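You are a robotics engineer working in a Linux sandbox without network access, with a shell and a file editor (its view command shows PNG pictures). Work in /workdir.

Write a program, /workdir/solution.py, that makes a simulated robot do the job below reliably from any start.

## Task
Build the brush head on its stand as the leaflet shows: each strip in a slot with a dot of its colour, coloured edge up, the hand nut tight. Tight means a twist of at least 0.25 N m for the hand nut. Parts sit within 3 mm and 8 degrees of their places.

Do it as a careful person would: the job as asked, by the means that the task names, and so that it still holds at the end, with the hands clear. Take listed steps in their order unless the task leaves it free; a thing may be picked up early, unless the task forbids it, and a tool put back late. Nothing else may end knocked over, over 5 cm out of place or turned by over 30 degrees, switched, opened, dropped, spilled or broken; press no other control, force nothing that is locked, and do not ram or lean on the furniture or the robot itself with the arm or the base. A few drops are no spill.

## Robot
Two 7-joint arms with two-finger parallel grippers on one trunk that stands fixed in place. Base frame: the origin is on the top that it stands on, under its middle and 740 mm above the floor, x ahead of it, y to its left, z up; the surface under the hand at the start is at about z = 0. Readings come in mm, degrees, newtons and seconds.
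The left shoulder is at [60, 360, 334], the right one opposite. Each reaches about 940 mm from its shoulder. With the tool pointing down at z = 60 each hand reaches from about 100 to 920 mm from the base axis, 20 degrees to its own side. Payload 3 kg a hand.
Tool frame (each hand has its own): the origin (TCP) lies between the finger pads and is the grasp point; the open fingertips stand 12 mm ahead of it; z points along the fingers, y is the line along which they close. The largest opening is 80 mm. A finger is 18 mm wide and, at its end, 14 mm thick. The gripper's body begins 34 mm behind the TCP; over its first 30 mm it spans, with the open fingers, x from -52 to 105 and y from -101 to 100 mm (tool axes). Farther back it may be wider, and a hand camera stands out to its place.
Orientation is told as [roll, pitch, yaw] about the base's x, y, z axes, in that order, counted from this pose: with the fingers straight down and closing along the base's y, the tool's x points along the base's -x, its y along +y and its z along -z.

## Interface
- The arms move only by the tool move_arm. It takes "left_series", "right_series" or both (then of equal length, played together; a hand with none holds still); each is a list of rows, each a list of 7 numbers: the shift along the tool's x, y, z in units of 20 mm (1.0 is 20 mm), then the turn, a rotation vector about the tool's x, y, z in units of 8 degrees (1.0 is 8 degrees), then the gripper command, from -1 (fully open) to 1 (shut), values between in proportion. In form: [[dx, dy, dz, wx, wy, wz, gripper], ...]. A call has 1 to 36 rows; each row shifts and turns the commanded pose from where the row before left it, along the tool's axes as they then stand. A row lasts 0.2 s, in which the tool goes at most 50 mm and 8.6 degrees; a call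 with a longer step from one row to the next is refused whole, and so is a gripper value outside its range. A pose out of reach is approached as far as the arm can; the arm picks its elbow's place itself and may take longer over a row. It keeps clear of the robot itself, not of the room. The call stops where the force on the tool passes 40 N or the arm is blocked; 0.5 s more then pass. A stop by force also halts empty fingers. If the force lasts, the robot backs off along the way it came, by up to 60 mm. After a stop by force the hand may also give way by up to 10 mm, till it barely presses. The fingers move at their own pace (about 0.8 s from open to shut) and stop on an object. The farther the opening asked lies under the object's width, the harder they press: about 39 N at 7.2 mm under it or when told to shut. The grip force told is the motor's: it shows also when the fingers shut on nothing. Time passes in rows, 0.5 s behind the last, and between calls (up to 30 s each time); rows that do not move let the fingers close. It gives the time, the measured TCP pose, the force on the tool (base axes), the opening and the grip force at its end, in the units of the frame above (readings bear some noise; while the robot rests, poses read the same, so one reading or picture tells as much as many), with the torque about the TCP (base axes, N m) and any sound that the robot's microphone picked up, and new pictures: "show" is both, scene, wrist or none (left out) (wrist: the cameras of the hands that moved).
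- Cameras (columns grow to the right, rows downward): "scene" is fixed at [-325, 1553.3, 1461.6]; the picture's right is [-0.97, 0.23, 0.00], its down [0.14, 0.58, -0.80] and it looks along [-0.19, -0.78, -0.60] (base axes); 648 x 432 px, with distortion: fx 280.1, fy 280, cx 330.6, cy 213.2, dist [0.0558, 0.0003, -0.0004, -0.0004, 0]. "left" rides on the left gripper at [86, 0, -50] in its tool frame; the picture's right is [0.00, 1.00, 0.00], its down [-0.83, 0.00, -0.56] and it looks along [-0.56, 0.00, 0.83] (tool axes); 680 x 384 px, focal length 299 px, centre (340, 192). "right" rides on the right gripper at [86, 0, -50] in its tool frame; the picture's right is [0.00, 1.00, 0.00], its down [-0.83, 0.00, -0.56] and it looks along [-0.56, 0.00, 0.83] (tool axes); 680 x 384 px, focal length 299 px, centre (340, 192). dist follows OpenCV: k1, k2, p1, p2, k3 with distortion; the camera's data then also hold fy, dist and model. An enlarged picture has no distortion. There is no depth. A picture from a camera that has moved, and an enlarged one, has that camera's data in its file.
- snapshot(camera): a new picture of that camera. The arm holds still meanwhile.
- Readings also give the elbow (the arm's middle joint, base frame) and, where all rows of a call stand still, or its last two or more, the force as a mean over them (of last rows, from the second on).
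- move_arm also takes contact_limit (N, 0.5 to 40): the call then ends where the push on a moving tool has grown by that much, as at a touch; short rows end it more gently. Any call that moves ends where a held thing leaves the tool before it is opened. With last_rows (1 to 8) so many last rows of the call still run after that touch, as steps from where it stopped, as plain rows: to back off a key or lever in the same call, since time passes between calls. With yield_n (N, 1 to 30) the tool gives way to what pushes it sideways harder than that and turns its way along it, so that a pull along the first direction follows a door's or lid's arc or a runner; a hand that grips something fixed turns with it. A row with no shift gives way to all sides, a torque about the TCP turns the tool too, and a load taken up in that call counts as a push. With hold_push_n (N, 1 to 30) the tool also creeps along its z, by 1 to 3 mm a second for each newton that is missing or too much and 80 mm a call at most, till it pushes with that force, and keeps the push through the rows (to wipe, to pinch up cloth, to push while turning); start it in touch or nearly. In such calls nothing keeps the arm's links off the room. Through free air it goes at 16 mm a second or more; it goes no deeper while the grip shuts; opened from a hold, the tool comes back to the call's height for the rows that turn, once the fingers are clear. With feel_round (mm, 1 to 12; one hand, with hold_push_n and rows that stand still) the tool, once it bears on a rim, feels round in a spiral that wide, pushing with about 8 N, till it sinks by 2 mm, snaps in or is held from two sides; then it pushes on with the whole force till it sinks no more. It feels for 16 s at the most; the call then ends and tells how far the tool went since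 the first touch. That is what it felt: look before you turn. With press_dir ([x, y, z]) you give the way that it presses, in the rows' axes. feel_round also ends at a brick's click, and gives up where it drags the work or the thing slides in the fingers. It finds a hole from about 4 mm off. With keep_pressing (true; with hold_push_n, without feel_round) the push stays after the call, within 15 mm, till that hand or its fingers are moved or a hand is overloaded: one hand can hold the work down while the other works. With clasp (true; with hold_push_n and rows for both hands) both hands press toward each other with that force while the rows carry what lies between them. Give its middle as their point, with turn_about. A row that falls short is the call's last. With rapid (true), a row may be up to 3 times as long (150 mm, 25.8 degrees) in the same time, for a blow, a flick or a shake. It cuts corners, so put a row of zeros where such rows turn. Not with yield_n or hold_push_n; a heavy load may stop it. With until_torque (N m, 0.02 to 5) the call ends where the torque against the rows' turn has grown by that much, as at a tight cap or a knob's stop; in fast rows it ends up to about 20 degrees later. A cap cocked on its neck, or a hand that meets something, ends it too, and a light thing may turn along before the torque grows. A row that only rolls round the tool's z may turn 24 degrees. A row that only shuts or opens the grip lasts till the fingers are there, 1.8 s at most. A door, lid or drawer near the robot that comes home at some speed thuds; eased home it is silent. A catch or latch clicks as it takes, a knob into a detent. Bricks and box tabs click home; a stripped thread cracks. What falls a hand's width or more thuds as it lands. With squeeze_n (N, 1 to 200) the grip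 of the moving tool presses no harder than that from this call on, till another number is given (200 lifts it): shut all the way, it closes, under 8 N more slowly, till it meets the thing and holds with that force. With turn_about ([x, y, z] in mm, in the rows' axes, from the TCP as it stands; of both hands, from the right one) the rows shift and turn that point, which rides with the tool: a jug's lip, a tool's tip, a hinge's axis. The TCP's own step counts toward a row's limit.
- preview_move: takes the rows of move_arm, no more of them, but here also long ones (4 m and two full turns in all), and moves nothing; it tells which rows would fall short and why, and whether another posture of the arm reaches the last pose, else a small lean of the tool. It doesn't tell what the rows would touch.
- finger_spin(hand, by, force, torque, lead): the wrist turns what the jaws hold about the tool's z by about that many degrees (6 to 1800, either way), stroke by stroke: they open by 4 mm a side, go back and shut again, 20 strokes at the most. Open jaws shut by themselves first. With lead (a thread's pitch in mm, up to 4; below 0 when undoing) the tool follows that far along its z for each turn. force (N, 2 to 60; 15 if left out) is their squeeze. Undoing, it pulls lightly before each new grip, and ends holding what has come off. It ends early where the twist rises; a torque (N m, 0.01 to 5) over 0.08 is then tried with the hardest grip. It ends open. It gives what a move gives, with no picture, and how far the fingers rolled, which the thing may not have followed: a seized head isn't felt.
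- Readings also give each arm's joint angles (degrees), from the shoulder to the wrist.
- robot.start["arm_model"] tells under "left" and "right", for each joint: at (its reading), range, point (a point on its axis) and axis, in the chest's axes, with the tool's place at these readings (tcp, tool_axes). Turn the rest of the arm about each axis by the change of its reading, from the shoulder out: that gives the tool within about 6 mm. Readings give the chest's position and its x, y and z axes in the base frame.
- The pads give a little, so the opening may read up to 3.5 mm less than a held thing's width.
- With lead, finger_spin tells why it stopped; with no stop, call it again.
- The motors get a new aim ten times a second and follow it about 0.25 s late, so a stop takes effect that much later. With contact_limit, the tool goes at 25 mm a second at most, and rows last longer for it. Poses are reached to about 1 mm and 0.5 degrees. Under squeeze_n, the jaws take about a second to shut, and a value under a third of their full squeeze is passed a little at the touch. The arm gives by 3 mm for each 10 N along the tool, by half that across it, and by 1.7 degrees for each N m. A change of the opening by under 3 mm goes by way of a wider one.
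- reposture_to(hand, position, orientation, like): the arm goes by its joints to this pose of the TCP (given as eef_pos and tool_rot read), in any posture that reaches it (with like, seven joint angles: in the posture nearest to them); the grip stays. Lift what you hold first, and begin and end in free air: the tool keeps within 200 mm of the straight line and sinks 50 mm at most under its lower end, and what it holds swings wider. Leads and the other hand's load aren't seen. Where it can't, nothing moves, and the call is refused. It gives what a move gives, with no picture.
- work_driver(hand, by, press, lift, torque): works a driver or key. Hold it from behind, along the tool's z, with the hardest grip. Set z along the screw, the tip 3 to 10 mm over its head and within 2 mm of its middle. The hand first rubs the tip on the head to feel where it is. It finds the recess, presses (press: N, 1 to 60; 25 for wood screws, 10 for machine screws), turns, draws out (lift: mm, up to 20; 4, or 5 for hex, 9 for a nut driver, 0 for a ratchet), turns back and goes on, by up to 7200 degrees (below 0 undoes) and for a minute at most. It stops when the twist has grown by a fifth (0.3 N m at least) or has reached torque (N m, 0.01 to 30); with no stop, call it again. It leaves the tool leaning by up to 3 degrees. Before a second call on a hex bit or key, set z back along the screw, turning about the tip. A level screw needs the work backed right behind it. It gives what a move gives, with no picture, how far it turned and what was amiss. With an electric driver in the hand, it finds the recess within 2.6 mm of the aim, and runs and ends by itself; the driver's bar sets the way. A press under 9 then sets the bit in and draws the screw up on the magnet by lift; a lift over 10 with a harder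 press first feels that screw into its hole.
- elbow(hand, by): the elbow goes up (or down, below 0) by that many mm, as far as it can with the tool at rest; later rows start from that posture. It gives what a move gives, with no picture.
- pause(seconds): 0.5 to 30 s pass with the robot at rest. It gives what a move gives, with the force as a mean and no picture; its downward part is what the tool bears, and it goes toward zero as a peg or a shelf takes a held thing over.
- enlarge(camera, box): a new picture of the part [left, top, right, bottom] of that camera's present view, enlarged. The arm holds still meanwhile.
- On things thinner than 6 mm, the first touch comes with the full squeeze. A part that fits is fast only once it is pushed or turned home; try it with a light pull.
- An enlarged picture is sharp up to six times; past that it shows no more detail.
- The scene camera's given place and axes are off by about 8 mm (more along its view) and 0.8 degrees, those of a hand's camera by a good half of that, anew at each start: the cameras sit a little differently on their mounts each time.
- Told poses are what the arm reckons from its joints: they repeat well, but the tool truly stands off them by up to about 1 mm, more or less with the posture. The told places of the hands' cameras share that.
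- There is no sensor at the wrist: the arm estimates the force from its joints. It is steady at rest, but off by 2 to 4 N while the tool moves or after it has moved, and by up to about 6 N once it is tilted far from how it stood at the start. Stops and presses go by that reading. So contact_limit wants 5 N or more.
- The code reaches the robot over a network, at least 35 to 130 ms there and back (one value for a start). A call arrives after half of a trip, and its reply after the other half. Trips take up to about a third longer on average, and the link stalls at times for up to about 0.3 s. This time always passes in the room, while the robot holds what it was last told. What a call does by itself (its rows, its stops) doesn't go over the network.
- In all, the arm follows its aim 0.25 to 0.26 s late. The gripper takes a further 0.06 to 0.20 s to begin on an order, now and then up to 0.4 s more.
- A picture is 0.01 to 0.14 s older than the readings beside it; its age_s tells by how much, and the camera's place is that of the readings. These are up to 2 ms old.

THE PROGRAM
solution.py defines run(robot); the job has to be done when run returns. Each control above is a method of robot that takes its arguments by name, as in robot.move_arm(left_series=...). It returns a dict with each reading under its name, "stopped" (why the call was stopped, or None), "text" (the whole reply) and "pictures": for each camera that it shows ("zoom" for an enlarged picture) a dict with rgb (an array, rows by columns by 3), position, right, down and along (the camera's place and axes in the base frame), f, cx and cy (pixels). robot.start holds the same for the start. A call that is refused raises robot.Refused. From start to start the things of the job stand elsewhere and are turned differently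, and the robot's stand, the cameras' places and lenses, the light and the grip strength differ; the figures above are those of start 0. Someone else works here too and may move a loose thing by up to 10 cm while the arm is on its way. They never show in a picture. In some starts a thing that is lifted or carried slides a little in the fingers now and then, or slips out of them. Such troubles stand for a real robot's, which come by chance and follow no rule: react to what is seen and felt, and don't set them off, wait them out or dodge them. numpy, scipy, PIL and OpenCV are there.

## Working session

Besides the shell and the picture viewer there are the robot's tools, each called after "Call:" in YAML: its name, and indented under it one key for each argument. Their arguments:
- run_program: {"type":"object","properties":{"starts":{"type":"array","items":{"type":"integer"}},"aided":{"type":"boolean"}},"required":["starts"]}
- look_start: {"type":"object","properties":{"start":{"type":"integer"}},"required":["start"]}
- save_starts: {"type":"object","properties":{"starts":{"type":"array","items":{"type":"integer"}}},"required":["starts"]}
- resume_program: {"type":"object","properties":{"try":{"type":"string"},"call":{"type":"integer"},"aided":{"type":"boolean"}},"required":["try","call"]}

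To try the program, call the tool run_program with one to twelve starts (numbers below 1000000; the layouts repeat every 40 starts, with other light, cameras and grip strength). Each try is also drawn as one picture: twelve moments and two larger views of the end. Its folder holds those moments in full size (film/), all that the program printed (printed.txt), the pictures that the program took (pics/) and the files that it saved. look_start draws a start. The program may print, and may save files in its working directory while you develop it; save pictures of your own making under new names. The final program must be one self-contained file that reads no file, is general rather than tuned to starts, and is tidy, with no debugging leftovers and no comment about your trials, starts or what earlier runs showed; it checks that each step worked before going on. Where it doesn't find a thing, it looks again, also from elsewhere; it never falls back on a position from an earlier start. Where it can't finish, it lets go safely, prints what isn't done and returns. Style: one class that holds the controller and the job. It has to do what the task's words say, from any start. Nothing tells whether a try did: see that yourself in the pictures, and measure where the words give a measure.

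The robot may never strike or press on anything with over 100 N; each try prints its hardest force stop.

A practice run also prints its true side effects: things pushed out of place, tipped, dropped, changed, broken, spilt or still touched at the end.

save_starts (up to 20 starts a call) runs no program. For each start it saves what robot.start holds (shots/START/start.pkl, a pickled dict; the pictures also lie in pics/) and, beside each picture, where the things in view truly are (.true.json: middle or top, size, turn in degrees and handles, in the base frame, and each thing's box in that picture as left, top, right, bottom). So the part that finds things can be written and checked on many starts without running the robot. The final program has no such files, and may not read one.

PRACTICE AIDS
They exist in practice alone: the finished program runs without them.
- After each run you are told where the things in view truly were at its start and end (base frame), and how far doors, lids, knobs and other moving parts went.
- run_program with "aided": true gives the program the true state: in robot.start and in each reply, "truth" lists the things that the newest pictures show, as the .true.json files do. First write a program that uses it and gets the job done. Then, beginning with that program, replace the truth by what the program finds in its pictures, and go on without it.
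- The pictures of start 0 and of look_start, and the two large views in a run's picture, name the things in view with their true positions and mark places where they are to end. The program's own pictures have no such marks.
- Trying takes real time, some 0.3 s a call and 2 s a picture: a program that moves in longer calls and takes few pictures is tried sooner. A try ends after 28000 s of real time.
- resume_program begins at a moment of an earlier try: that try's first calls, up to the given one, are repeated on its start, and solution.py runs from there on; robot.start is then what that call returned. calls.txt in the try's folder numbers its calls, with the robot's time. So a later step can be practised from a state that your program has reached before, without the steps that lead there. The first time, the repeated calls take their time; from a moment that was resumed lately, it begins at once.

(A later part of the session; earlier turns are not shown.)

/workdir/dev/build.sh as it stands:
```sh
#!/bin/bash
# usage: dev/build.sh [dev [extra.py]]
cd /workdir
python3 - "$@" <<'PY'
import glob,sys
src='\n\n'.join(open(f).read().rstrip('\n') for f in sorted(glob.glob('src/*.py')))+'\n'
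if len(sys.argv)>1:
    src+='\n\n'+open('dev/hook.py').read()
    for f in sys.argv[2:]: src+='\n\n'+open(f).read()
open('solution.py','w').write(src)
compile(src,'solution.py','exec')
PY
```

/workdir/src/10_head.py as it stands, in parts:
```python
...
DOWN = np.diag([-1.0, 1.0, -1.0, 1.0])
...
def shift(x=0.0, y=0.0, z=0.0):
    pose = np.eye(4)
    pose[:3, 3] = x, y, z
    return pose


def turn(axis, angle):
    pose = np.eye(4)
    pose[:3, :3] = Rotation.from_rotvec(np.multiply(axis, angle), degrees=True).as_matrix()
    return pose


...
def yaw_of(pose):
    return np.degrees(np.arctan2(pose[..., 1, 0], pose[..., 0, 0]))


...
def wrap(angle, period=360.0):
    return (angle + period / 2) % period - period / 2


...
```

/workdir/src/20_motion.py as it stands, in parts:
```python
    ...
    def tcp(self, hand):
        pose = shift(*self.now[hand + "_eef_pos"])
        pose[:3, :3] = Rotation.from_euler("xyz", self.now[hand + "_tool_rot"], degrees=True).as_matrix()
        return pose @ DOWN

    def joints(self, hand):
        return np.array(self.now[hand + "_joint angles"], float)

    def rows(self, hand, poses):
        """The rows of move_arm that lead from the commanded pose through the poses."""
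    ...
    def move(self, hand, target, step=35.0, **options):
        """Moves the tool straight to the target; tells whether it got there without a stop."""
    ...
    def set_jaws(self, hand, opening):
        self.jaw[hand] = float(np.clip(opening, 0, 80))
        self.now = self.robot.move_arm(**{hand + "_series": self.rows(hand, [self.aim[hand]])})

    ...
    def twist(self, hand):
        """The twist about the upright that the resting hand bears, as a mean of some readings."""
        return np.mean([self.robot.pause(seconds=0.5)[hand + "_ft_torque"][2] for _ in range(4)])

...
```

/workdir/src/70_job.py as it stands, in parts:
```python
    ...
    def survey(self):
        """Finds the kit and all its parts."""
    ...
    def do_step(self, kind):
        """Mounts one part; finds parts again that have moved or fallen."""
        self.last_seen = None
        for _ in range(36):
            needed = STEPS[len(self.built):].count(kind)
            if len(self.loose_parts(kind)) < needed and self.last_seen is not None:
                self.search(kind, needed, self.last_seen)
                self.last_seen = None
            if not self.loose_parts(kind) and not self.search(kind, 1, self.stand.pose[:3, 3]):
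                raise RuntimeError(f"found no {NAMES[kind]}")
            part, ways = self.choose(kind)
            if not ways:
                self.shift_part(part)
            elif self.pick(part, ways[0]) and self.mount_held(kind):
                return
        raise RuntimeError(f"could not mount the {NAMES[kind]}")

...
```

```bash
cd /workdir; cat src/60_grasp.py; cat dev/hook.py
```

```text
    # ------------------------------------------------------------------ planning grips

    @staticmethod
    def pinch_line(kind, in_hand):
        """The line of a part, in its own axes, that the pads turn onto their closing line."""
        closing = in_hand[1, :3]
        if kind in COLOURS or abs(closing[2]) > 0.7:
            return np.sign(closing) * np.eye(3)[np.abs(closing).argmax()]
        return unit(closing * [1, 1, 0])

    def width_in(self, kind, in_hand):
        """The width of a part between the fingers."""
        line = self.pinch_line(kind, in_hand)
        if kind in COLOURS:
            return np.abs(line) @ STRIP
        return ROUND[kind][1] if line[2] else 37.0 if kind == "nut" else 2 * ROUND[kind][0]

    def settled(self, kind, in_hand):
        """The pose that a part takes once the pads have squared and centred it."""
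        pose = in_hand @ turn(np.cross(self.pinch_line(kind, in_hand), in_hand[1, :3]), np.degrees(1))
        pose[1, 3] = 0.0
        return pose

    def stances(self, part):
        """The ways to pinch a part: frames with y on the closing line and z upward.

        With each come half the height and half the width of the patch on which the pads can take hold.
        """
        kind, pose = part.kind, part.pose
        if kind in COLOURS:
            turns = [turn(angles, 1) for angles in Rotation.create_group("O").as_rotvec(degrees=True)]
            found = [(pose @ shift(2 * abs(one[1, 1])) @ one, np.abs(one[:3, 2]) @ STRIP / 2,
                      max(np.abs(one[:3, 0]) @ STRIP / 2 - 10, 2)) for one in turns]
        else:
            radius, height = ROUND[kind]
            uphill = pose @ turn(Z, np.degrees(np.arctan2(pose[2, 1], pose[2, 0])) * (tilt_of(pose) > 1))
            spins = [pose @ turn(Z, spin) for spin in range(0, 360, 45)] if kind == "nut" else [
                uphill @ turn(Z, spin) for spin in range(0, 360, 15)]
            found = [(frame @ turn(Y, 90 * k), *((0, height / 2) if k % 2 else (height / 2, radius / 10)))
                     for frame in spins for k in range(4)]
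            found += [(uphill @ turn(Y, 90) @ turn(Z, spin), radius, radius / 3) for spin in (90, -90)]
        return [stance for stance in found if stance[0][2, 2] > 0.6]

    def grips(self, part, stances, pitches, rolls=(0,), short=0.0):
        """Tool poses that pinch a part near its top, or so many mm short of it, in the stances; each with a cost."""
        pad, grips = self.box_points((-9, 0, -10), (9, 0, 12), 2), []
        for pitch, roll, (rank, overlap) in product(pitches, rolls, enumerate(OVERLAPS[part.kind])):
            reach = 12 * np.cos(np.radians(pitch)) + 9 * abs(np.sin(np.radians(pitch)))
            hold = shift(short * np.sign(pitch), 0, reach - overlap) @ turn(Y, pitch) @ turn(X, roll) @ DOWN
            aside, _, up = apply(hold, pad).T
            for frame, half_height, half_width in stances:
                lean = 180 - tilt_of(frame @ hold)
                if lean < MOST_LEAN + 8 and np.abs(aside[up < -1]).min() < half_width:
                    grips.append((frame @ shift(z=half_height) @ hold,
                                  (0.2 if overlap > 3 else 1.5) * abs(pitch) + 0.12 * lean + 1.2 * abs(roll) + 2.5 * rank + 0.3 * short))
        return grips

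    def plan_pick(self, hand, part, grips):
        """Ways to a grip: down from the carrying height to a pose with a view of the part, and on along the fingers."""
        paths, costs = [], []
        for tool, cost in grips:
            view = tool @ shift(z=-75)
            lift = max(CARRY_HEIGHT - view[2, 3], 1.0)
            starts = [shift(z=lift) @ view] + [view @ shift(z=lift / tool[2, 2])] * int(tool[2, 2] > -0.98)
            paths += [[start, view, tool] for start in starts]
            costs += [cost] * len(starts)
        if not paths:
            return []
        opening = min(self.width_in(part.kind, inv(grips[0][0]) @ part.pose) + 13, 80)
        ways = self.plan(hand, paths, costs, opening, part, 2)
        for way in ways:
            way.opening, way.in_hand = opening, inv(way.path[-1]) @ part.pose
        return ways

    def seats(self, kind):
        """The poses in which the next part of this kind may end on the stand."""
        if kind in COLOURS:
            hub = next(part for part in self.built if part.kind == "hub")
            slots = [hub.pose @ turn(Z, 90 * k + 45 * COLOURS.index(kind)) @ shift(SLOT_RADIUS, 0, -0.25) for k in range(4)]
            return [slot for slot in slots if all(np.linalg.norm(slot[:3, 3] - part.pose[:3, 3]) > 15 for part in self.built)]
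        below = COLLAR + sum(ROUND[part.kind][1] for part in self.built if part.kind in ROUND)
        return [self.stand.pose @ shift(z=below + ROUND[kind][1] / 2) @ turn(Z, yaw)
                for yaw in range(0, 360, 90 if kind == "hub" else 30)]

    def release_pose(self, kind, seat, in_hand):
        """The tool's pose when the part is as far down toward its seat as the hand can take it."""
        tool = seat @ inv(in_hand)
        if kind in COLOURS:
            return tool
        if kind == "nut":
            return shift(z=4) @ tool
        fingertips = apply(tool, self.finger_points(0))[:, 2].min()
        return shift(z=max(self.stand.pose[2, 3] + TIP - 30.5 - tool[2, 3], seat[2, 3] - ROUND[kind][1] / 2 + 2.5 - fingertips, 1)) @ tool

    def mount_path(self, kind, seat, in_hand):
        """The poses from which the hand looks at the stand, hovers over the seat, and lets go."""
        last = self.release_pose(kind, seat, in_hand)
        tip = self.stand.pose[2, 3] + TIP
        lowest = self.part_points(kind, last @ in_hand)[:, 2].min()
        over = shift(z=max(tip + (28 if kind in COLOURS else 45) - lowest, tip + 72 - last[2, 3])) @ last
        eye = (over @ self.mount["left"])[:3, 3]
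        target = self.stand.pose[:3, 3] + (SHOULDER - 22 if kind in COLOURS else TIP) * Z
        sight = over[:3, :3] @ np.array([-np.sin(np.radians(22)), 0, np.cos(np.radians(22))])
        return [shift(*(target - eye - sight * (target - eye)[2] / sight[2])) @ over, over, last]

    def plan_mount(self, hand, kind, in_hand):
        """Ways to the stand with the part in the hand, the cramped near slots first; a way's index is that of its seat."""
        if 180 - tilt_of(in_hand) > MOST_PITCH[kind]:
            return []
        seats = self.seats(kind)
        paths, depths = [self.mount_path(kind, seat, in_hand) for seat in seats], np.array(seats)[:, 0, 3]
        return self.plan(hand, paths, 0.2 * (depths - depths.min()), self.width_in(kind, in_hand) + 6, enough=2)

    def plan_fetch(self, part):
        """Ways to pick the part up with a grip that also serves to mount it."""
        strip, ways = part.kind in COLOURS, []
        stances = [stance for stance in self.stances(part) if stance[0][:3, 2] @ part.pose[:3, 2] > 0.9]
        groups = [(stances, 0.0)]
        if strip:
            groups = [([stance for stance in stances if side * stance[0][:3, 0] @ part.pose[:3, 0] > 0.9], 3.0 - 3 * side) for side in (1, -1)]
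        for pitch in (0, 6, -6, 12, -12, 20, -20, 32, -32):
            for stances, penalty in groups:
                if abs(pitch) > MOST_PITCH[part.kind] - 3 or (ways and min(way.cost for way in ways) < 0.3 * abs(pitch) + penalty + 14):
                    continue
                for hand in HANDS:
                    picks = self.plan_pick(hand, part, self.grips(part, stances, [pitch], (0, 5, -5, 10, -10) if strip else (0,)))
                    mounts = picks and self.plan_mount(hand, part.kind, self.settled(part.kind, picks[0].in_hand))
                    for way in picks if mounts else ():
                        way.cost += penalty + mounts[0].cost
                        ways.append(way)
        return sorted(ways, key=lambda way: way.cost)

    @staticmethod
    def awkwardness(kind, up):
        """A cost for the further grips that a part needs when it rests with this direction of its own upward."""
        if kind in COLOURS:
            return (22, 40, 0 if up[2] > 0 else 60)[np.abs(up).argmax()]
        return 22 if abs(up[2]) < 0.7 else 44 * (up[2] < 0 and kind in ("hub", "nut"))

    def rests(self, kind, in_hand):
        """The ways to put a part down at the origin: the tool's pose, the pose that the part falls into, and a cost."""
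        line = self.pinch_line(kind, in_hand)
        across = np.cross(line, X if line[2] else Z)
        hand = np.vstack([self.finger_points(0), self.palm_points() + 1.5 * Z])
        rests = []
        for up in (across, -across, np.cross(line, across), np.cross(across, line)):
            if kind in COLOURS:
                spare = 15 if up[1] else 4
            else:
                spare = 42 if line[2] or (up[2] and kind != "hub") else 20 * abs(up[2])
            x, _, z = in_hand[:3, :3] @ up
            pitch = np.degrees(np.arctan2(x, -z))
            for lean in np.unique(np.array([-1, -0.7, -0.35, 0, 0.35, 0.7, 1] if spare > 15 else [-1, 0, 1]) * spare):
                if abs(wrap(pitch + lean)) <= MOST_LEAN:
                    tool, rest = turn(Y, pitch + lean) @ DOWN, turn(Y, pitch) @ DOWN @ in_hand
                    tool = shift(*-(tool @ in_hand)[:3, 3]) @ shift(z=0.3 + self.drop_of(kind, tool @ in_hand)) @ tool
                    rest[:3, 3] = self.drop_of(kind, rest) * Z
                    fall = max(1.6 - apply(tool, hand)[:, 2].min(), 0)
                    if fall < (2 if spare == 4 else 10):
                        rests.append((shift(z=fall) @ tool, rest, self.awkwardness(kind, up) + fall
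                                      + abs(lean) * (1.5 if spare == 4 else 0.35) + 0.1 * abs(wrap(pitch + lean))))
        return rests

    def free_spots(self, part):
        """Level places on the board or before it where there is room to grip the part, with their costs."""
        places = [(x, y, height) for x, height in ((-88, BOARD_TOP), (-175, 0)) for y in range(-240, 241, 30)]
        spots = apply(self.board, np.array(places + [(x, y, BOARD_TOP) for x in (-40, 0, 40) for y in (-244, 244)], float))
        room = self.gap(spots + 4 * Z, self.fixtures() + self.things([part]) + [self.plate()] + self.body())
        room -= 38 if part.kind in COLOURS else ROUND[part.kind][0]
        away = np.array([np.linalg.norm(spots[:, :2] - self.arm[hand].shoulder[:2], axis=1) for hand in HANDS])
        handy = [(away[i] > 310) & (away[i] < 700) & (away[1 - i] > 235) for i, hand in enumerate(HANDS) if hand in self.builders]
        good = np.any(handy, 0) & (room > 8) & (np.linalg.norm(spots[:, :2] - self.stand.pose[:2, 3], axis=1) > 135)
        return [(spot, 0.3 * max(40 - gap, 0) + BOARD_TOP - spot[2]) for spot, gap in zip(spots[good], room[good])]

    def plan_set_down(self, hand, part, in_hand, enough=1):
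        """Ways to put a part on a free spot; each tells how the part will rest there."""
        options, spots = [], self.free_spots(part)
        for (tool, rest, price), yaw in product(self.rests(part.kind, in_hand), range(0, 360, 30)):
            last = turn(Z, yaw) @ tool
            near, lift = shift(z=55) @ last, CARRY_HEIGHT - 55 - last[2, 3]
            for start in [shift(z=lift) @ near] + [near @ shift(z=lift / last[2, 2])] * int(last[2, 2] > -0.98):
                options += [(shift(*spot) @ np.array([start, near, last]), cost + price, shift(*spot) @ turn(Z, yaw) @ rest)
                            for spot, cost in spots]
        if not options:
            return []
        paths, costs, rests = zip(*options)
        ways = self.plan(hand, paths, costs, min(self.width_in(part.kind, in_hand) + 11, 80), part, enough)
        for way in ways:
            way.rest = rests[way.index]
        return ways

    def plan_shift(self, part, worst=np.inf):
        """Ways to pick the part up with any grip from which it can be set down for less than the worst cost."""
        kind, ways, prices = part.kind, [], {}
        rolls = (0, 8, -8) if kind in COLOURS + ("ring",) else (0,)
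        pitches = [side * pitch for pitch in (0, 15, 27, 38, 46, 52) for side in (1, -1)][1:]
        for short in (0, 6, 11, 15, 18):
            groups = {}
            for tool, cost in self.grips(part, self.stances(part), pitches[short > 0:], rolls, short):
                in_hand = self.settled(kind, inv(tool) @ part.pose)
                key = (*np.round(in_hand[:3, 3]), *np.round(10 * in_hand[:3, 2 * (kind in ROUND):3]).ravel())
                if key not in prices:
                    prices[key] = min((price for _, _, price in self.rests(kind, in_hand)), default=np.inf)
                if prices[key] < worst:
                    groups.setdefault(self.width_in(kind, in_hand), []).append((tool, cost + prices[key]))
            for way in (way for grips in groups.values() for hand in HANDS for way in self.plan_pick(hand, part, grips)):
                for put in self.plan_set_down(way.hand, part, self.settled(kind, way.in_hand)):
                    worst = min(worst, self.awkwardness(kind, put.rest[2, :3]) + 18)
                    way.cost += put.cost
                    ways.append(way)
            if ways and worst < 20:
                break
        return sorted(ways, key=lambda way: way.cost)

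    def outlook(self, kind, rest):
        """The cost of fetching a part that rests so, or at least of turning it further toward upright."""
        part = estimate(rest, np.ones(6), kind)
        ways = self.plan_fetch(part) or self.plan_shift(part, self.awkwardness(kind, rest[2, :3]))
        return ways[0].cost if ways else 200.0

    def choose_set_down(self, part):
        """The way to put the held part down that is best together with the grip after it, or None."""
        tried = []
        for way in self.plan_set_down(part.hand, part, part.in_hand, 24):
            if tried and (len(tried) == 8 or way.cost + 20 > min(other.cost for other in tried)):
                break
            if not any(np.allclose(way.rest, other.rest, atol=0.1) for other in tried):
                way.cost += self.outlook(part.kind, way.rest)
                tried.append(way)
        return min(tried, key=lambda way: way.cost, default=None)

    def pulls(self, part):
        """The best few level shifts that are open to a part, each with a cost by how many grips it then allows."""
        points, middle = self.part_points(part.kind, part.pose), part.pose[:3, 3]
        solids = self.fixtures() + self.things([part]) + self.ground()
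        deepest = min(self.gap(points, solids).min(), 0) - 2
        grips = self.grips(part, self.stances(part), (0, 15, -15, 27, -27, 46, -46))
        tools = np.array([tool for tool, _ in grips[::1 + len(grips) // 100]])
        opening = min(self.width_in(part.kind, shift() if part.kind in ROUND else turn(Z, 90)) + 13, 80)
        pulls = []
        for length, heading in product((22, 50, 90, 140), range(0, 360, 15)):
            pull = length * (self.board @ turn(Z, heading))[:3, 0]
            if self.on_bench(middle + pull) and self.gap(points + np.linspace(0, 1, 20)[:, None, None] * pull, solids).min() > deepest:
< truncated lines 244-279 >
...elf.rank_poses(shot, part.kind, [before], 8)[0][1], (2.5, 1.5, 1.0, 0.7))):
            fits.append(estimate(pose, (2, 2, 2, 3, 3, 4), part.kind))
            self.fit([shot], fits[-1:], reaches)
        fresh = fits[1] if fits[1].share > fits[0].share + 0.05 else fits[0]
        unmoved = np.linalg.norm(fresh.pose[:3, 3] - before[:3, 3]) < 3
        if not self.is_seen([shot], fresh, 0.5 if unmoved else 0.75) or abs(fresh.pose[2, 3] - before[2, 3]) > 5:
            return False
        fresh.pose[:3, 3] = self.cast(shot, self.project(shot, fresh.pose[:3, 3]), before[2, 3])[0]
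        flat = [one for one in self.laid_flat([shot], shot, fresh, 11) if abs(one.pose[2, 3] - before[2, 3]) < 3]
        fresh = max([fresh] + flat, key=self.merit)
        self.turn_right_way(shot, fresh)
        part.kind, part.pose = fresh.kind, fresh.pose
        self.loose.append(part)
        return True

    def holds(self):
        """Whether a part is still between the fingers; if it has gone, it is taken to be somewhere below."""
        part = self.held
        if part is None:
            return False
        if "thud" in self.now["text"]:
            self.settle(part.hand)
        if abs(self.now[part.hand + "_opening"] - self.width_in(part.kind, part.in_hand) + 1) < 5.5:
            return True
        part.pose, self.held = self.tcp(part.hand) @ part.in_hand, None
        self.forget(part)
        self.set_jaws(part.hand, min(self.width_in(part.kind, part.in_hand) + 11, 80))
        return False

    def corrected_grip(self, part, way, planned):
        """The planned grip moved to where the part now shows, or None if the grip needs a new plan."""
        moved = part.pose[:3, 3] - planned[:3, 3]
        axis, was = part.pose[:3, 2], planned[:3, 2]
        if part.kind in ("ring", "flange", "washer"):
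            axis = axis * np.sign(axis @ was)
        grip = shift(*moved) @ way.path[-1]
        if part.kind in COLOURS + ("nut",):
            grip = part.pose @ inv(way.in_hand)
        swivel = Rotation.from_matrix((inv(way.path[-1]) @ grip)[:3, :3]).magnitude()
        if np.linalg.norm(moved) > 8 or axis @ was < 0.992 or swivel > 0.15:
            return None
        options = [shift(z=lift) @ grip for lift in (0, 0.5, 1, 1.5, 2)]
        return next((option for option in options if np.isfinite(self.hand_cost(option, way.opening, part, 1.0))), None)

    def close_in(self, hand, part, grip):
        """Brings the open fingers round a part, down to its floor if it is thin; tells whether nothing was in their way."""
        if not (self.move(hand, grip @ shift(z=-(24 + OVERLAPS[part.kind][0])), 20) and self.home_in(hand, grip, 4, contact_limit=10)):
            return False
        top = part.pose[2, 3] + self.drop_of(part.kind, part.pose)
        if top - apply(grip, self.finger_points(0))[:, 2].min() < 3.5:
            self.home_in(hand, shift(z=-2) @ grip, 0.7, contact_limit=5)
        return True

    def lift(self, hand, part):
        """Shuts the fingers on a part and raises it; tells whether it came free."""
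        part.hand, part.origin = hand, self.tcp(hand)
        part.in_hand = self.settled(part.kind, inv(part.origin) @ part.pose)
        if part.kind == "nut" and np.linalg.norm(part.pose[:2, 3] - self.stand.pose[:2, 3]) < 6:
            self.spin(hand, -1, 2 * FIRM)
        self.set_jaws(hand, 0)
        self.held, lifted = part, shift(z=36) @ self.aim[hand]
        lifted = lifted if self.in_reach(hand, [lifted]) else self.aim[hand] @ shift(z=-45)
        if self.holds() and (self.move(hand, lifted, 5, contact_limit=16) or "left the tool" in (self.now["stopped"] or "")):
            self.rise(hand)
            return True
        if self.holds():
            self.let_go()
        return False

    def pick(self, part, way):
        """Follows a planned way to the part and lifts it; tells whether the part is in the hand."""
        hand, planned = way.hand, part.pose
        self.set_jaws(hand, way.opening)
        if not self.enter(way):
            return False
        if self.move(hand, way.path[1]) and self.look_again(hand, part):
            grip = self.corrected_grip(part, way, planned)
            if grip is None:
                self.setbacks.append((hand, way.path[-1]))
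                return False
            if self.close_in(hand, part, grip) and self.lift(hand, part):
                return self.holds()
        self.setbacks.append((hand, way.path[-1]))
        self.forget(part)
        self.move(hand, self.aim[hand] @ shift(z=-40), 12)
        return False

    def look_in_hand(self):
        """Measures how the part sits between the fingers; tells whether that worked."""
        part, hand = self.held, self.held.hand
        tool = self.tcp(hand)
        shot = self.close_shot(hand, (tool @ part.in_hand)[:3, 3], {"hub": 44, "red": 42, "blue": 42, "flange": 30}.get(part.kind, 26))
        fresh = estimate(tool @ part.in_hand, (2, 2, 2, 4, 4, 4), part.kind)
        self.fit([shot], [fresh], (2.5, 1.5, 0.8, 0.5))
        if fresh.share < 0.85:
            poses = [tool @ shift(z=depth) @ turn(Y, pitch) @ part.in_hand @ turn(Z, spin)
                     for depth in (-4, 0, 4, 8) for pitch in range(-40, 41, 8)
                     for spin in {"hub": (-9, 0, 9), "nut": (-15, 0, 15)}.get(part.kind, [0])]
            other = self.best_fits(shot, part.kind, poses, 8, (3, 3, 3, 6, 6, 6))[0]
            fresh = other if other.seen ** 0.5 * (other.share - 0.52) > fresh.seen ** 0.5 * (fresh.share - 0.5) else fresh
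        if fresh.share < 0.5 or fresh.seen < 22:
            return False
        if part.kind in COLOURS + ("hub",) and fresh.share > 0.75:
            self.turn_right_way(shot, fresh)
        part.kind, part.in_hand = fresh.kind, inv(tool) @ fresh.pose
        return True

    def let_go(self):
        """Opens the fingers and notes where the part was left."""
        part, self.held = self.held, None
        part.pose = self.tcp(part.hand) @ part.in_hand
        self.forget(part)
        self.set_jaws(part.hand, self.width_in(part.kind, part.in_hand) + (7 if part.kind in COLOURS else 11))

    def set_down(self):
        """Puts the part in the hand on a free spot and looks how it lies there."""
        part, hand = self.held, self.held.hand
        for attempt in range(8):
            way = self.choose_set_down(part) if self.holds() else None
            if way is None:
                break
            if not (self.enter(way) and self.move(hand, way.path[1], 25) and self.holds()):
                continue
            start, near, last = way.path
            self.settle(hand)
            before = part.in_hand
            if self.holds() and self.look_in_hand() and part.in_hand[:3, 2] @ before[:3, 2] < 0.995 and attempt < 4:
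                continue
            if self.move(hand, shift(z=16) @ last, 10, contact_limit=8):
                self.move(hand, last, 2, contact_limit=6)
            if self.holds() and (self.tcp(hand)[2, 3] < last[2, 3] + 9 or attempt == 7):
                self.let_go()
                self.setbacks.append((hand, last))
                self.move(hand, self.aim[hand] @ shift(z=-35), 8)
                self.move(hand, start)
                self.examine(part.kind, way.rest[:3, 3], 3, estimate(way.rest, np.ones(6), part.kind))
                return
            self.setbacks += [(hand, last @ turn(Z, yaw)) for yaw in range(0, 360, 30)]
            self.move(hand, near, 15)
        if self.holds():
            self.put_back()

    def put_back(self):
        """The last resort for a part that finds no free spot: lowers it where it came from, till it touches."""
        hand, origin = self.held.hand, self.held.origin
        above = shift(z=CARRY_HEIGHT - origin[2, 3]) @ origin
        if not (self.in_reach(hand, [above, origin]) and self.move(hand, above, 25)):
            above = self.aim[hand]
        self.move(hand, shift(z=-above[2, 3]) @ above, 5, contact_limit=7)
        if self.holds():
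            self.let_go()
        self.move(hand, above, 15)

    def drag(self, part, way):
        """Slides a part along the planned way with a light press of a fingertip, and looks where it has got to."""
        hand, (start, over, touch, end) = way.hand, way.path
        self.set_jaws(hand, 80)
        if not self.enter(way):
            return
        if (self.move(hand, over, 25) and not self.home_in(hand, shift(z=-4) @ touch, 2, contact_limit=5)
                and self.tcp(hand)[2, 3] < touch[2, 3] + 3 and self.home_in(hand, shift(z=-2.2) @ self.tcp(hand), 2)):
            self.move(hand, end @ inv(touch) @ self.aim[hand], 5, contact_limit=12)
        pull = (self.tcp(hand) - touch)[:3, 3] * [1, 1, 0]
        self.move(hand, shift(*pull) @ start, 20)
        self.setbacks.append((hand, touch))
        self.forget(part)
        self.last_seen = self.last_seen + pull
        self.examine(part.kind, self.last_seen, 3, estimate(shift(*pull) @ part.pose, np.ones(6), part.kind))

    def shift_part(self, part):
        """Brings a part that lies awkwardly to a place where it lies better."""
        ways = self.plan_shift(part)
        if ways:
            if self.pick(part, ways[0]):
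                self.look_in_hand()
                self.set_down()
            return
        ways = self.plan_drag(part)
        if ways:
            self.drag(part, ways[0])
        else:
            self.forget(part)
import time as _time, traceback as _tb, pickle as _pk, builtins as _bi
np.set_printoptions(precision=1, suppress=True, linewidth=200)
_K = {'end flange': 'flange', 'hand nut': 'nut', 'slotted hub': 'hub', 'spacer ring': 'ring', 'thick washer': 'washer',
      'red brush strip': 'red', 'blue brush strip': 'blue', 'dressing stand': 'stand'}
def _vec(p): return np.array([*p[:3, 3], *Rotation.from_matrix(p[:3, :3]).as_rotvec(degrees=True)])
def _fmt(v):
    if isinstance(v, Record):
        if hasattr(v, 'kind'): return '<%s %s t%.0f y%.0f s%.2f/%d>' % (v.kind, v.pose[:3, 3], tilt_of(v.pose), yaw_of(v.pose), v.share, v.seen)
        if hasattr(v, 'path'): return '<way %s c%.0f %s lean%.0f yaw%.0f>' % (v.hand, v.cost, v.path[-1][:3, 3], 180 - tilt_of(v.path[-1]), yaw_of(v.path[-1] @ DOWN))
        if hasattr(v, 'image'): return '<shot %s>' % getattr(v, 'n', '')
        return '<rec>'
    if isinstance(v, np.ndarray): return str(v[:3, 3]) if v.shape == (4, 4) else str(v) if v.size < 8 else '<arr>'
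    if isinstance(v, (list, tuple)): return '[%d: %s]' % (len(v), _fmt(v[0])) if len(v) > 3 else '(' + ','.join(map(_fmt, v)) + ')'
    if isinstance(v, float): return '%.2f' % v
    return str(v)
class DevJob(BrushHeadJob):
    def __init__(s, robot):
        s.log = open('log.txt', 'w'); s.depth = 0; s.truth = {}; s.nshot = 0; s.ncall = 0; s.last_truth = []
        class P:
            Refused = robot.Refused; start = robot.start
            def __getattr__(_, n):
                def f(**k):
                    s.ncall += 1
                    try: o = getattr(robot, n)(**k)
                    except robot.Refused as e: s.say('REFUSED', n, str(e)[:200]); raise
                    if o.get('truth'): s.last_truth = o['truth']
                    if n == 'preview_move':
                        if 'fall short' in o['text']: s.say('preview', o['text'][:200].replace('\n', ' '))
                    else:
                        snd = [l for l in o['text'].split('\n') if 'sound' in l or 'heard' in l]
                        if o.get('stopped') or snd:
                            h = k.get('hand') or ('left' if 'left_series' in k else 'right')
                            s.say('  !', n, o.get('stopped'), snd, o[h + '_eef_pos'], o[h + '_force'], o[h + '_opening'])
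                    return o
                return f
        super().__init__(P())
    def say(s, *a): _bi.print('%6.1f %4d' % (s.now['t'], s.ncall), ' ' * s.depth, *a, file=s.log, flush=True)
    def shot(s, hand, picture):
        r = super().shot(hand, picture); s.nshot += 1; r.n = s.nshot; r.truth = s.last_truth
        d = dict(vars(r)); d['image'] = np.asarray(picture['rgb'], np.uint8)
        d['state'] = dict(lens=s.lens, stand=s.stand, board=s.board, leaflet=s.leaflet, loose=s.loose, built=s.built, held=s.held, wood=s.wood,
                          parked=s.parked, builders=s.builders, now={k: v for k, v in s.now.items() if k not in ('pictures', 'arm_model', 'truth')})
        _pk.dump(d, open('s%03d.pkl' % r.n, 'wb'))
        return r
    def fit(s, shots, parts, reaches, also=()):
        super().fit(shots, parts, reaches, also)
        if len(shots) <= 2 and len(parts) == 1:
            p = parts[0]; near = [t for t in shots[0].truth if _K.get(t['name']) == p.kind]
            c = p.pose[:3, 3] + (73 * Z if p.kind == 'stand' else 0)
            t = min(near, key=lambda t: np.linalg.norm(c - t['centre'])) if near else None
            s.say('fit', [x.n for x in shots], _fmt(p), 'd', _vec(inv(p.prior) @ p.pose), '' if t is None else 'err %s t%s' % (c - t['centre'], t.get('tilt')))
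            s.fits.append(([x.n for x in shots], p.kind, p.pose.copy(), p.share))
    fits = []
def _traced(name):
    inner = getattr(DevJob, name)
    def f(s, *a, **k):
        t0 = _time.process_time(); quiet = name in _QUIET
        if not quiet: s.say('>', name, *map(_fmt, a))
        s.depth += 1
        try: r = inner(s, *a, **k)
        finally: s.depth -= 1
        extra = ''
        if name == 'look_in_hand' and s.held is not None: extra = _vec(DOWN @ s.held.in_hand)
        if name in ('holds', 'set_jaws'): extra = (s.now['left_opening'], s.now['right_opening'])
        if name == 'move': extra = (s.now[a[0] + '_eef_pos'], s.now[a[0] + '_force'])
        if name in ('holds', 'in_reach') and r or name == 'move' and r and not k: return r
        s.say('=' if quiet else '<', name, *(map(_fmt, a) if quiet else ()), '->', _fmt(r), extra, '(%.1fs)' % (_time.process_time() - t0))
        return r
    setattr(DevJob, name, f)
_QUIET = 'plan_drag choose_set_down plan_fetch plan_shift plan_mount plan_set_down go_look go_see spot_kit spot_leaflet holds move enter stays_in_reach is_seen swing'.split()
for _n in _QUIET + ('find_kit calibrate survey clear_the_way do_step examine search pick look_again look_in_hand mount_held lower_onto '
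                    'close_in lift drag leave_on_stand check_seat find_on_stand set_down shift_part look_at_stand look_at_hub spin tighten nut_stands_fast withdraw').split() + globals().get('_MORE', []):
    if hasattr(DevJob, _n): _traced(_n)
def run(robot):
    job = DevJob(robot)
    _pk.dump({k: v for k, v in robot.start.items()}, open('start.pkl', 'wb'))
    try: job.run()
    except Exception: job.say(_tb.format_exc()); print(_tb.format_exc()[-600:])
    _pk.dump(job.fits, open('fits.pkl', 'wb'))
    print('t=%.0f calls=%d shots=%d cpu=%.0f' % (job.now['t'], job.ncall, job.nshot, _time.process_time()))
```

```bash
cd /workdir; cat > dev/x_bare.py <<'EOF'
class Probe(DevJob):
    PARTS = ('nut',)
    def tr(s, hand): return {t['name']: t for t in s.robot.snapshot(camera=hand)['truth']}
    def st(s, hand):
        y = s.tr(hand); g = lambda n: y[n]['yaw'] if n in y else np.nan
        return np.array([g('hand nut'), g('thick washer'), g('slotted hub'), g('dressing stand')], float), int(y['hand nut']['centre'][2]), y['hand nut']['tilt']
    def seats(s, kind):
        if kind == 'nut': return [s.stand.pose @ shift(z=140) @ turn(Z, yaw) for yaw in range(0, 360, 30)]
        return super().seats(kind)
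    def tighten(s, hand, seat):
        sign = 1 if hand == 'left' else -1
        end = -195 if hand == 'left' else 105
        arm = s.arm[hand]
        limit = arm.high[6] if arm.axes[6] @ arm.tool[:3, 2] > 0 else arm.low[6]
        room = lambda: abs(limit - s.joints(hand)[6]) - 6
        st = lambda: s.st(hand)
        S = Record(tot=0.0, last=st()[0][0])
        print(hand, 'on tip', st(), s.tcp(hand)[:3, 3], 'range', arm.low[6], arm.high[6], 'grip', s.now[hand + '_gripper_force'])
        def note(a):
            r = st(); y = r[0][0]; S.tot += a + wrap(S.last - y - a); S.last = y; return r
        for i in range(5):
            s.now = s.robot.finger_spin(hand=hand, by=380, force=15, torque=0.3, lead=1.5)
            s.aim[hand], s.jaw[hand] = s.tcp(hand), s.now[hand + '_opening']
            r = note(380); print('%d:z%d%s' % (S.tot, r[1], '!' * bool(s.now['stopped'])), end=' ')
            if s.now['stopped']: print(s.now['stopped']); break
        xy = s.tcp(hand)[:2, 3].copy()
        def roll(a):
            n = int(np.ceil(abs(a) / 23 + 1e-6)); poses = [s.aim[hand] @ turn(Z, a * (k + 1) / n) for k in range(n)]
            s.now = s.robot.move_arm(**{hand + '_series': s.rows(hand, poses)}); s.aim[hand] = poses[-1]
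            assert not s.now['stopped'], s.now['stopped']
        def grip(want):
            s.set_jaws(hand, 50); roll(room() - want)
            h = yaw_of(s.aim[hand]); y = st()[0][0]
            pose = turn(Z, h + wrap(y + 8 - h, 45) + 180) @ DOWN; pose[:3, 3] = *xy, 160.46 - S.tot / 240 + 7
            s.move(hand, pose, 5); s.set_jaws(hand, 0)
        done = False
        while S.tot < 3900 and not done:
            grip(265); print('|', end=' ')
            fine = S.tot < 2300
            for i in range(12 if fine else 6):
                a = 20 if fine else 40
                s.move(hand, s.aim[hand] @ turn(Z, a)); t = s.twist(hand); b = S.tot; r = note(a); print('%d:%.2f' % (S.tot, t), end=' ')
                if S.tot - b < 0.6 * a or t > 0.5: done = True; break
            print(r)
        print('back', end=' ')
        s.set_jaws(hand, 50); s.set_jaws(hand, 0)
        for a in (-2, -2, -2, -2, -4, -4, -8, -8, -16, -16):
            s.move(hand, s.aim[hand] @ turn(Z, a)); t = s.twist(hand); r = note(a); print('%d:%.2f' % (S.tot, t), end=' ')
        s.set_jaws(hand, 54)
        raise KeyboardInterrupt
    def run(s):
        s.survey()
        try:
            for kind in s.PARTS: s.do_step(kind)
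        except KeyboardInterrupt: pass
DevJob = Probe
EOF
sed -i 's/needed = STEPS\[len(self.built):\].count(kind)/needed = STEPS[len(self.built):].count(kind)/' src/70_job.py
dev/build.sh dev dev/x_bare.py
```

```text
(no output)
```

Call:
run_program:
  starts: [1,3,4,6,13]
  aided: true

```text
start 1: the program ran to its end; ended at 487 s after 302 calls; force stops 0; side effects: none; picture: runs/039_start1/film.png
truly, at the start (base frame, mm): slotted hub middle [249.0, 58.0, 37.0], turned -84.0 degrees; spacer ring middle [461.0, 29.0, 20.0], turned 79.0 degrees; blue brush strip middle [318.0, -65.0, 37.0], turned -90.0 degrees; red brush strip middle [362.0, 255.0, 37.0], turned -90.0 degrees; blue brush strip middle [362.0, -65.0, 37.0], turned -90.0 degrees; red brush strip middle [406.0, 255.0, 37.0], turned -90.0 degrees; blue brush strip middle [406.0, -65.0, 37.0], turned -90.0 degrees; red brush strip middle [450.0, 255.0, 37.0], turned -90.0 degrees; blue brush strip middle [450.0, -65.0, 37.0], turned -90.0 degrees; hand nut middle [169.0, -103.0, 8.0], turned 161.0 degrees; leaflet middle [599.0, 153.0, 133.0], turned -90.0 degrees; cup hinge middle [470.0, -245.0, 31.0], turned -90.0 degrees; cup hinge middle [470.0, -325.0, 31.0], turned -90.0 degrees; door rail middle [315.0, -252.0, 9.0], turned 0.0 degrees; door rail middle [315.0, -328.0, 9.0], turned 0.0 degrees; dressing stand middle [365.0, 95.0, 85.0], turned -90.0 degrees
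truly, at the end (base frame, mm): slotted hub middle [249.0, 58.0, 37.0], turned -84.0 degrees; spacer ring middle [291.0, 352.0, 20.0], turned 131.0 degrees; spacer ring middle [461.0, 29.0, 20.0], turned 79.0 degrees; red brush strip middle [318.0, 255.0, 37.0], turned -90.0 degrees; blue brush strip middle [318.0, -65.0, 37.0], turned -90.0 degrees; red brush strip middle [362.0, 255.0, 37.0], turned -90.0 degrees; blue brush strip middle [362.0, -65.0, 37.0], turned -90.0 degrees; red brush strip middle [406.0, 255.0, 37.0], turned -90.0 degrees; blue brush strip middle [406.0, -65.0, 37.0], turned -90.0 degrees; red brush strip middle [450.0, 255.0, 37.0], turned -90.0 degrees; blue brush strip middle [450.0, -65.0, 37.0], turned -90.0 degrees; thick washer middle [250.0, 140.0, 22.0], turned -90.0 degrees; hand nut middle [365.0, 95.0, 152.0], turned 146.0 degrees; dressing stand middle [365.0, 95.0, 85.0], turned -90.0 degrees; brush head kit board middle [340.0, 95.0, 12.0], turned -90.0 degrees; leaflet middle [599.0, 153.0, 133.0], turned -90.0 degrees
left on tip (array([ 82., -90., -84., -90.]), 160, 0) [365.   94.4 168. ] range -209.0 119.0 grip 36.4
380:z159 760:z157 1141:z156 1523:z154 1906:z153 | 1926:-0.04 1946:-0.05 1966:0.04 1986:0.12 2006:0.14 2026:0.03 2046:0.07 2066:0.21 2086:0.21 2106:-0.10 2126:-0.11 2146:0.21 (array([ 96., -90., -84., -90.]), 152, 0)
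| 2160:0.70 (array([ 82., -90., -84., -90.]), 151, 0)
back 2158:-0.10 2156:-0.15 2154:-0.24 2152:-0.15 2148:0.05 2144:0.02 2136:0.03 2128:0.23 2112:0.15 2096:0.08 t=487 calls=302 shots=36 cpu=25

start 3: the program ran to its end; ended at 533 s after 313 calls; force stops 0; side effects: none; picture: runs/039_start3/film.png
truly, at the start (base frame, mm): slotted hub middle [439.0, 510.0, 31.0], turned 178.0 degrees; spacer ring middle [284.0, 474.0, 20.0], turned 136.0 degrees; spacer ring middle [258.0, 287.0, 20.0], turned 17.0 degrees; end flange middle [246.0, 162.0, 16.0], turned 23.0 degrees; red brush strip middle [318.0, 355.0, 37.0], turned -90.0 degrees; blue brush strip middle [318.0, 35.0, 37.0], turned -90.0 degrees; red brush strip middle [362.0, 355.0, 37.0], turned -90.0 degrees; blue brush strip middle [362.0, 35.0, 37.0], turned -90.0 degrees; red brush strip middle [406.0, 355.0, 37.0], turned -90.0 degrees; blue brush strip middle [406.0, 35.0, 37.0], turned -90.0 degrees; red brush strip middle [450.0, 355.0, 37.0], turned -90.0 degrees; blue brush strip middle [450.0, 35.0, 37.0], turned -90.0 degrees; leaflet middle [604.0, 177.0, 133.0], turned -92.0 degrees; dressing stand middle [365.0, 195.0, 85.0], turned -90.0 degrees; cup hinge middle [470.0, -145.0, 31.0], turned -90.0 degrees; brush head kit board middle [340.0, 195.0, 12.0], turned -90.0 degrees
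truly, at the end (base frame, mm): slotted hub middle [439.0, 511.0, 31.0], turned 179.0 degrees; spacer ring middle [284.0, 474.0, 20.0], turned 136.0 degrees; end flange middle [144.0, 170.0, 4.0], turned -113.0 degrees; spacer ring middle [258.0, 287.0, 20.0], turned 17.0 degrees; end flange middle [246.0, 162.0, 16.0], turned 23.0 degrees; red brush strip middle [318.0, 355.0, 37.0], turned -90.0 degrees; blue brush strip middle [318.0, 35.0, 37.0], turned -90.0 degrees; red brush strip middle [362.0, 355.0, 37.0], turned -90.0 degrees; blue brush strip middle [362.0, 35.0, 37.0], turned -90.0 degrees; red brush strip middle [406.0, 355.0, 37.0], turned -90.0 degrees; blue brush strip middle [406.0, 35.0, 37.0], turned -90.0 degrees; red brush strip middle [450.0, 355.0, 37.0], turned -90.0 degrees; blue brush strip middle [450.0, 35.0, 37.0], turned -90.0 degrees; thick washer middle [250.0, 240.0, 22.0], turned -90.0 degrees; hand nut middle [365.0, 195.0, 152.0], turned 161.0 degrees; dressing stand middle [365.0, 195.0, 85.0], turned -90.0 degrees
right on tip (array([ 98., -90., 178., -90.]), 160, 0) [364.9 195.1 168.7] range -209.0 119.0 grip 38.8
379:z159 756:z157 1129:z156 1509:z154 1889:z153 | 1909:-0.08 1929:-0.11 1949:-0.15 1969:-0.14 1989:0.06 2008:0.01 2028:-0.08 2048:-0.13 2068:-0.10 2088:-0.15 2108:-0.07 2128:0.02 (array([130., -90., 179., -90.]), 152, 0)
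| 2148:0.04 2161:0.41 2161:0.37 (array([ 97., -90., 179., -90.]), 151, 0)
back 2159:-0.21 2158:-0.26 2156:-0.30 2154:-0.35 2150:-0.29 2146:-0.24 2138:-0.09 2129:0.04 2113:0.03 2097:-0.03 t=533 calls=313 shots=36 cpu=24

start 4: the program ran to its end; ended at 500 s after 297 calls; force stops 0; side effects: none; picture: runs/039_start4/film.png
truly, at the start (base frame, mm): slotted hub middle [154.0, 178.0, 25.0], turned -50.0 degrees; end flange middle [311.0, 368.0, 16.0], turned -123.0 degrees; spacer ring middle [202.0, -14.0, 16.0], turned -66.0 degrees; end flange middle [141.0, -157.0, 4.0], turned -19.0 degrees; red brush strip middle [318.0, 255.0, 37.0], turned -90.0 degrees; blue brush strip middle [318.0, -65.0, 37.0], turned -90.0 degrees; red brush strip middle [362.0, 255.0, 37.0], turned -90.0 degrees; blue brush strip middle [362.0, -65.0, 37.0], turned -90.0 degrees; red brush strip middle [406.0, 255.0, 37.0], turned -90.0 degrees; blue brush strip middle [406.0, -65.0, 37.0], turned -90.0 degrees; red brush strip middle [450.0, 255.0, 37.0], turned -90.0 degrees; blue brush strip middle [450.0, -65.0, 37.0], turned -90.0 degrees; hand nut middle [266.0, -116.0, 20.0], turned -86.0 degrees; cup hinge middle [470.0, -245.0, 31.0], turned -90.0 degrees; leaflet middle [597.0, 200.0, 133.0], turned -89.0 degrees; cup hinge middle [470.0, -325.0, 31.0], turned -90.0 degrees
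truly, at the end (base frame, mm): slotted hub middle [154.0, 178.0, 25.0], turned -50.0 degrees; spacer ring middle [402.0, 328.0, 20.0], turned 14.0 degrees; end flange middle [311.0, 368.0, 16.0], turned -123.0 degrees; spacer ring middle [201.0, -14.0, 15.0], turned -64.0 degrees; end flange middle [141.0, -157.0, 4.0], turned -19.0 degrees; red brush strip middle [318.0, 255.0, 37.0], turned -90.0 degrees; blue brush strip middle [318.0, -65.0, 37.0], turned -90.0 degrees; red brush strip middle [362.0, 255.0, 37.0], turned -90.0 degrees; blue brush strip middle [362.0, -65.0, 37.0], turned -90.0 degrees; red brush strip middle [406.0, 255.0, 37.0], turned -90.0 degrees; blue brush strip middle [406.0, -65.0, 37.0], turned -90.0 degrees; red brush strip middle [450.0, 255.0, 37.0], turned -90.0 degrees; blue brush strip middle [450.0, -65.0, 37.0], turned -90.0 degrees; thick washer middle [250.0, 140.0, 22.0], turned -90.0 degrees; hand nut middle [365.0, 95.0, 152.0], turned -140.0 degrees; dressing stand middle [365.0, 95.0, 85.0], turned -90.0 degrees
left on tip (array([158., -90., -50., -90.]), 160, 0) [364.8  95.4 168.3] range -209.0 119.0 grip 42.9
379:z159 758:z157 1138:z156 1519:z154 1899:z153 | 1919:0.06 1939:0.05 1959:0.21 1979:-0.02 1999:0.16 2019:0.06 2039:-0.06 2059:0.10 2079:0.08 2099:0.02 2119:-0.01 2139:-0.00 (array([179., -90., -50., -90.]), 152, 0)
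| 2153:-0.01 2161:0.86 (array([157., -90., -50., -91.]), 151, 0)
back 2159:-0.38 2158:-0.30 2156:-0.26 2154:-0.34 2150:-0.11 2146:-0.06 2138:-0.04 2130:-0.01 2114:0.04 2098:-0.10 t=500 calls=297 shots=33 cpu=24

start 6: the program ran to its end; ended at 478 s after 294 calls; force stops 0; side effects: none; picture: runs/039_start6/film.png
truly, at the start (base frame, mm): slotted hub middle [349.0, 414.0, 31.0], turned 125.0 degrees; end flange middle [112.0, 196.0, 4.0], turned 147.0 degrees; spacer ring middle [478.0, 52.0, 16.0], turned -118.0 degrees; end flange middle [454.0, -157.0, 16.0], turned 119.0 degrees; red brush strip middle [318.0, 255.0, 37.0], turned -90.0 degrees; blue brush strip middle [318.0, -65.0, 37.0], turned -90.0 degrees; red brush strip middle [362.0, 255.0, 37.0], turned -90.0 degrees; blue brush strip middle [362.0, -65.0, 37.0], turned -90.0 degrees; red brush strip middle [406.0, 255.0, 37.0], turned -90.0 degrees; blue brush strip middle [406.0, -65.0, 37.0], turned -90.0 degrees; red brush strip middle [450.0, 255.0, 37.0], turned -90.0 degrees; blue brush strip middle [450.0, -65.0, 37.0], turned -90.0 degrees; leaflet middle [610.0, 95.0, 133.0], turned -90.0 degrees; cup hinge middle [470.0, -325.0, 31.0], turned -90.0 degrees
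truly, at the end (base frame, mm): slotted hub middle [349.0, 415.0, 31.0], turned 124.0 degrees; end flange middle [112.0, 196.0, 4.0], turned 147.0 degrees; spacer ring middle [479.0, 51.0, 15.0], turned -120.0 degrees; end flange middle [454.0, -157.0, 16.0], turned 119.0 degrees; red brush strip middle [318.0, 255.0, 37.0], turned -90.0 degrees; blue brush strip middle [318.0, -65.0, 37.0], turned -90.0 degrees; red brush strip middle [362.0, 255.0, 37.0], turned -90.0 degrees; blue brush strip middle [362.0, -65.0, 37.0], turned -90.0 degrees; red brush strip middle [406.0, 255.0, 37.0], turned -90.0 degrees; blue brush strip middle [406.0, -65.0, 37.0], turned -90.0 degrees; red brush strip middle [450.0, 255.0, 37.0], turned -90.0 degrees; blue brush strip middle [450.0, -65.0, 37.0], turned -90.0 degrees; thick washer middle [250.0, 140.0, 22.0], turned -90.0 degrees; hand nut middle [365.0, 95.0, 152.0], turned 143.0 degrees; dressing stand middle [365.0, 95.0, 85.0], turned -90.0 degrees; brush head kit board middle [340.0, 95.0, 12.0], turned -90.0 degrees
right on tip (array([ 80., -90., 125., -90.]), 160, 0) [364.7  95.3 169.6] range -209.0 119.0 grip 34.5
379:z159 758:z157 1137:z156 1517:z154 1897:z153 | 1917:-0.01 1937:-0.07 1957:-0.04 1977:-0.05 1997:-0.05 2017:0.04 2037:0.08 2057:-0.03 2077:-0.04 2097:0.01 2117:-0.05 2137:-0.06 (array([103., -90., 125., -90.]), 152, 0)
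| 2156:0.26 2161:0.26 (array([ 79., -90., 125., -90.]), 151, 0)
back 2160:-0.35 2158:-0.18 2156:-0.29 2154:-0.29 2150:-0.20 2146:-0.15 2137:-0.00 2129:0.11 2113:-0.03 2097:0.01 t=478 calls=294 shots=33 cpu=23

start 13: the program ran to its end; ended at 540 s after 322 calls; force stops 0; side effects: none; picture: runs/039_start13/film.png
truly, at the start (base frame, mm): slotted hub middle [350.0, 450.0, 37.0], turned -90.0 degrees; spacer ring middle [431.0, 478.0, 20.0], turned -105.0 degrees; end flange middle [252.0, 502.0, 11.0], turned 69.0 degrees; red brush strip middle [318.0, 355.0, 37.0], turned -90.0 degrees; blue brush strip middle [318.0, 35.0, 37.0], turned -90.0 degrees; red brush strip middle [362.0, 355.0, 37.0], turned -90.0 degrees; blue brush strip middle [362.0, 35.0, 37.0], turned -90.0 degrees; red brush strip middle [406.0, 355.0, 37.0], turned -90.0 degrees; blue brush strip middle [406.0, 35.0, 37.0], turned -90.0 degrees; red brush strip middle [450.0, 355.0, 37.0], turned -90.0 degrees; blue brush strip middle [450.0, 35.0, 37.0], turned -90.0 degrees; hand nut middle [176.0, 282.0, 8.0], turned 13.0 degrees; leaflet middle [601.0, 158.0, 133.0], turned -88.0 degrees; cup hinge middle [470.0, -145.0, 31.0], turned -90.0 degrees; dressing stand middle [365.0, 195.0, 85.0], turned -90.0 degrees; cup hinge middle [470.0, -225.0, 31.0], turned -90.0 degrees
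truly, at the end (base frame, mm): slotted hub middle [350.0, 450.0, 37.0], turned -90.0 degrees; spacer ring middle [431.0, 478.0, 20.0], turned -105.0 degrees; end flange middle [252.0, 503.0, 11.0], turned 70.0 degrees; spacer ring middle [300.0, -58.0, 20.0], turned 5.0 degrees; end flange middle [196.0, 5.0, 12.0], turned -100.0 degrees; red brush strip middle [318.0, 355.0, 37.0], turned -90.0 degrees; blue brush strip middle [318.0, 35.0, 37.0], turned -90.0 degrees; red brush strip middle [362.0, 355.0, 37.0], turned -90.0 degrees; blue brush strip middle [362.0, 35.0, 37.0], turned -90.0 degrees; red brush strip middle [406.0, 355.0, 37.0], turned -90.0 degrees; blue brush strip middle [406.0, 35.0, 37.0], turned -90.0 degrees; red brush strip middle [450.0, 355.0, 37.0], turned -90.0 degrees; blue brush strip middle [450.0, 35.0, 37.0], turned -90.0 degrees; thick washer middle [250.0, 240.0, 22.0], turned -90.0 degrees; hand nut middle [365.0, 194.0, 152.0], turned 176.0 degrees; dressing stand middle [365.0, 194.0, 85.0], turned -90.0 degrees
right on tip (array([111., -90., -90., -90.]), 160, 0) [365.6 195.2 168.5] range -209.0 119.0 grip 39.6
382:z159 763:z157 1144:z156 1524:z154 1904:z153 | 1924:-0.05 1944:0.01 1964:-0.09 1984:0.03 2004:0.02 2025:-0.14 2044:0.06 2065:0.05 2084:-0.03 2104:0.07 2124:0.12 2144:0.21 (array([127., -90., -90., -90.]), 152, 0)
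| 2159:0.58 (array([112., -90., -90., -90.]), 151, 0)
back 2157:-0.35 2155:-0.28 2154:-0.30 2152:-0.26 2148:-0.27 2143:-0.28 2135:0.12 2127:0.10 2111:-0.03 2095:0.10 t=540 calls=322 shots=38 cpu=27
```

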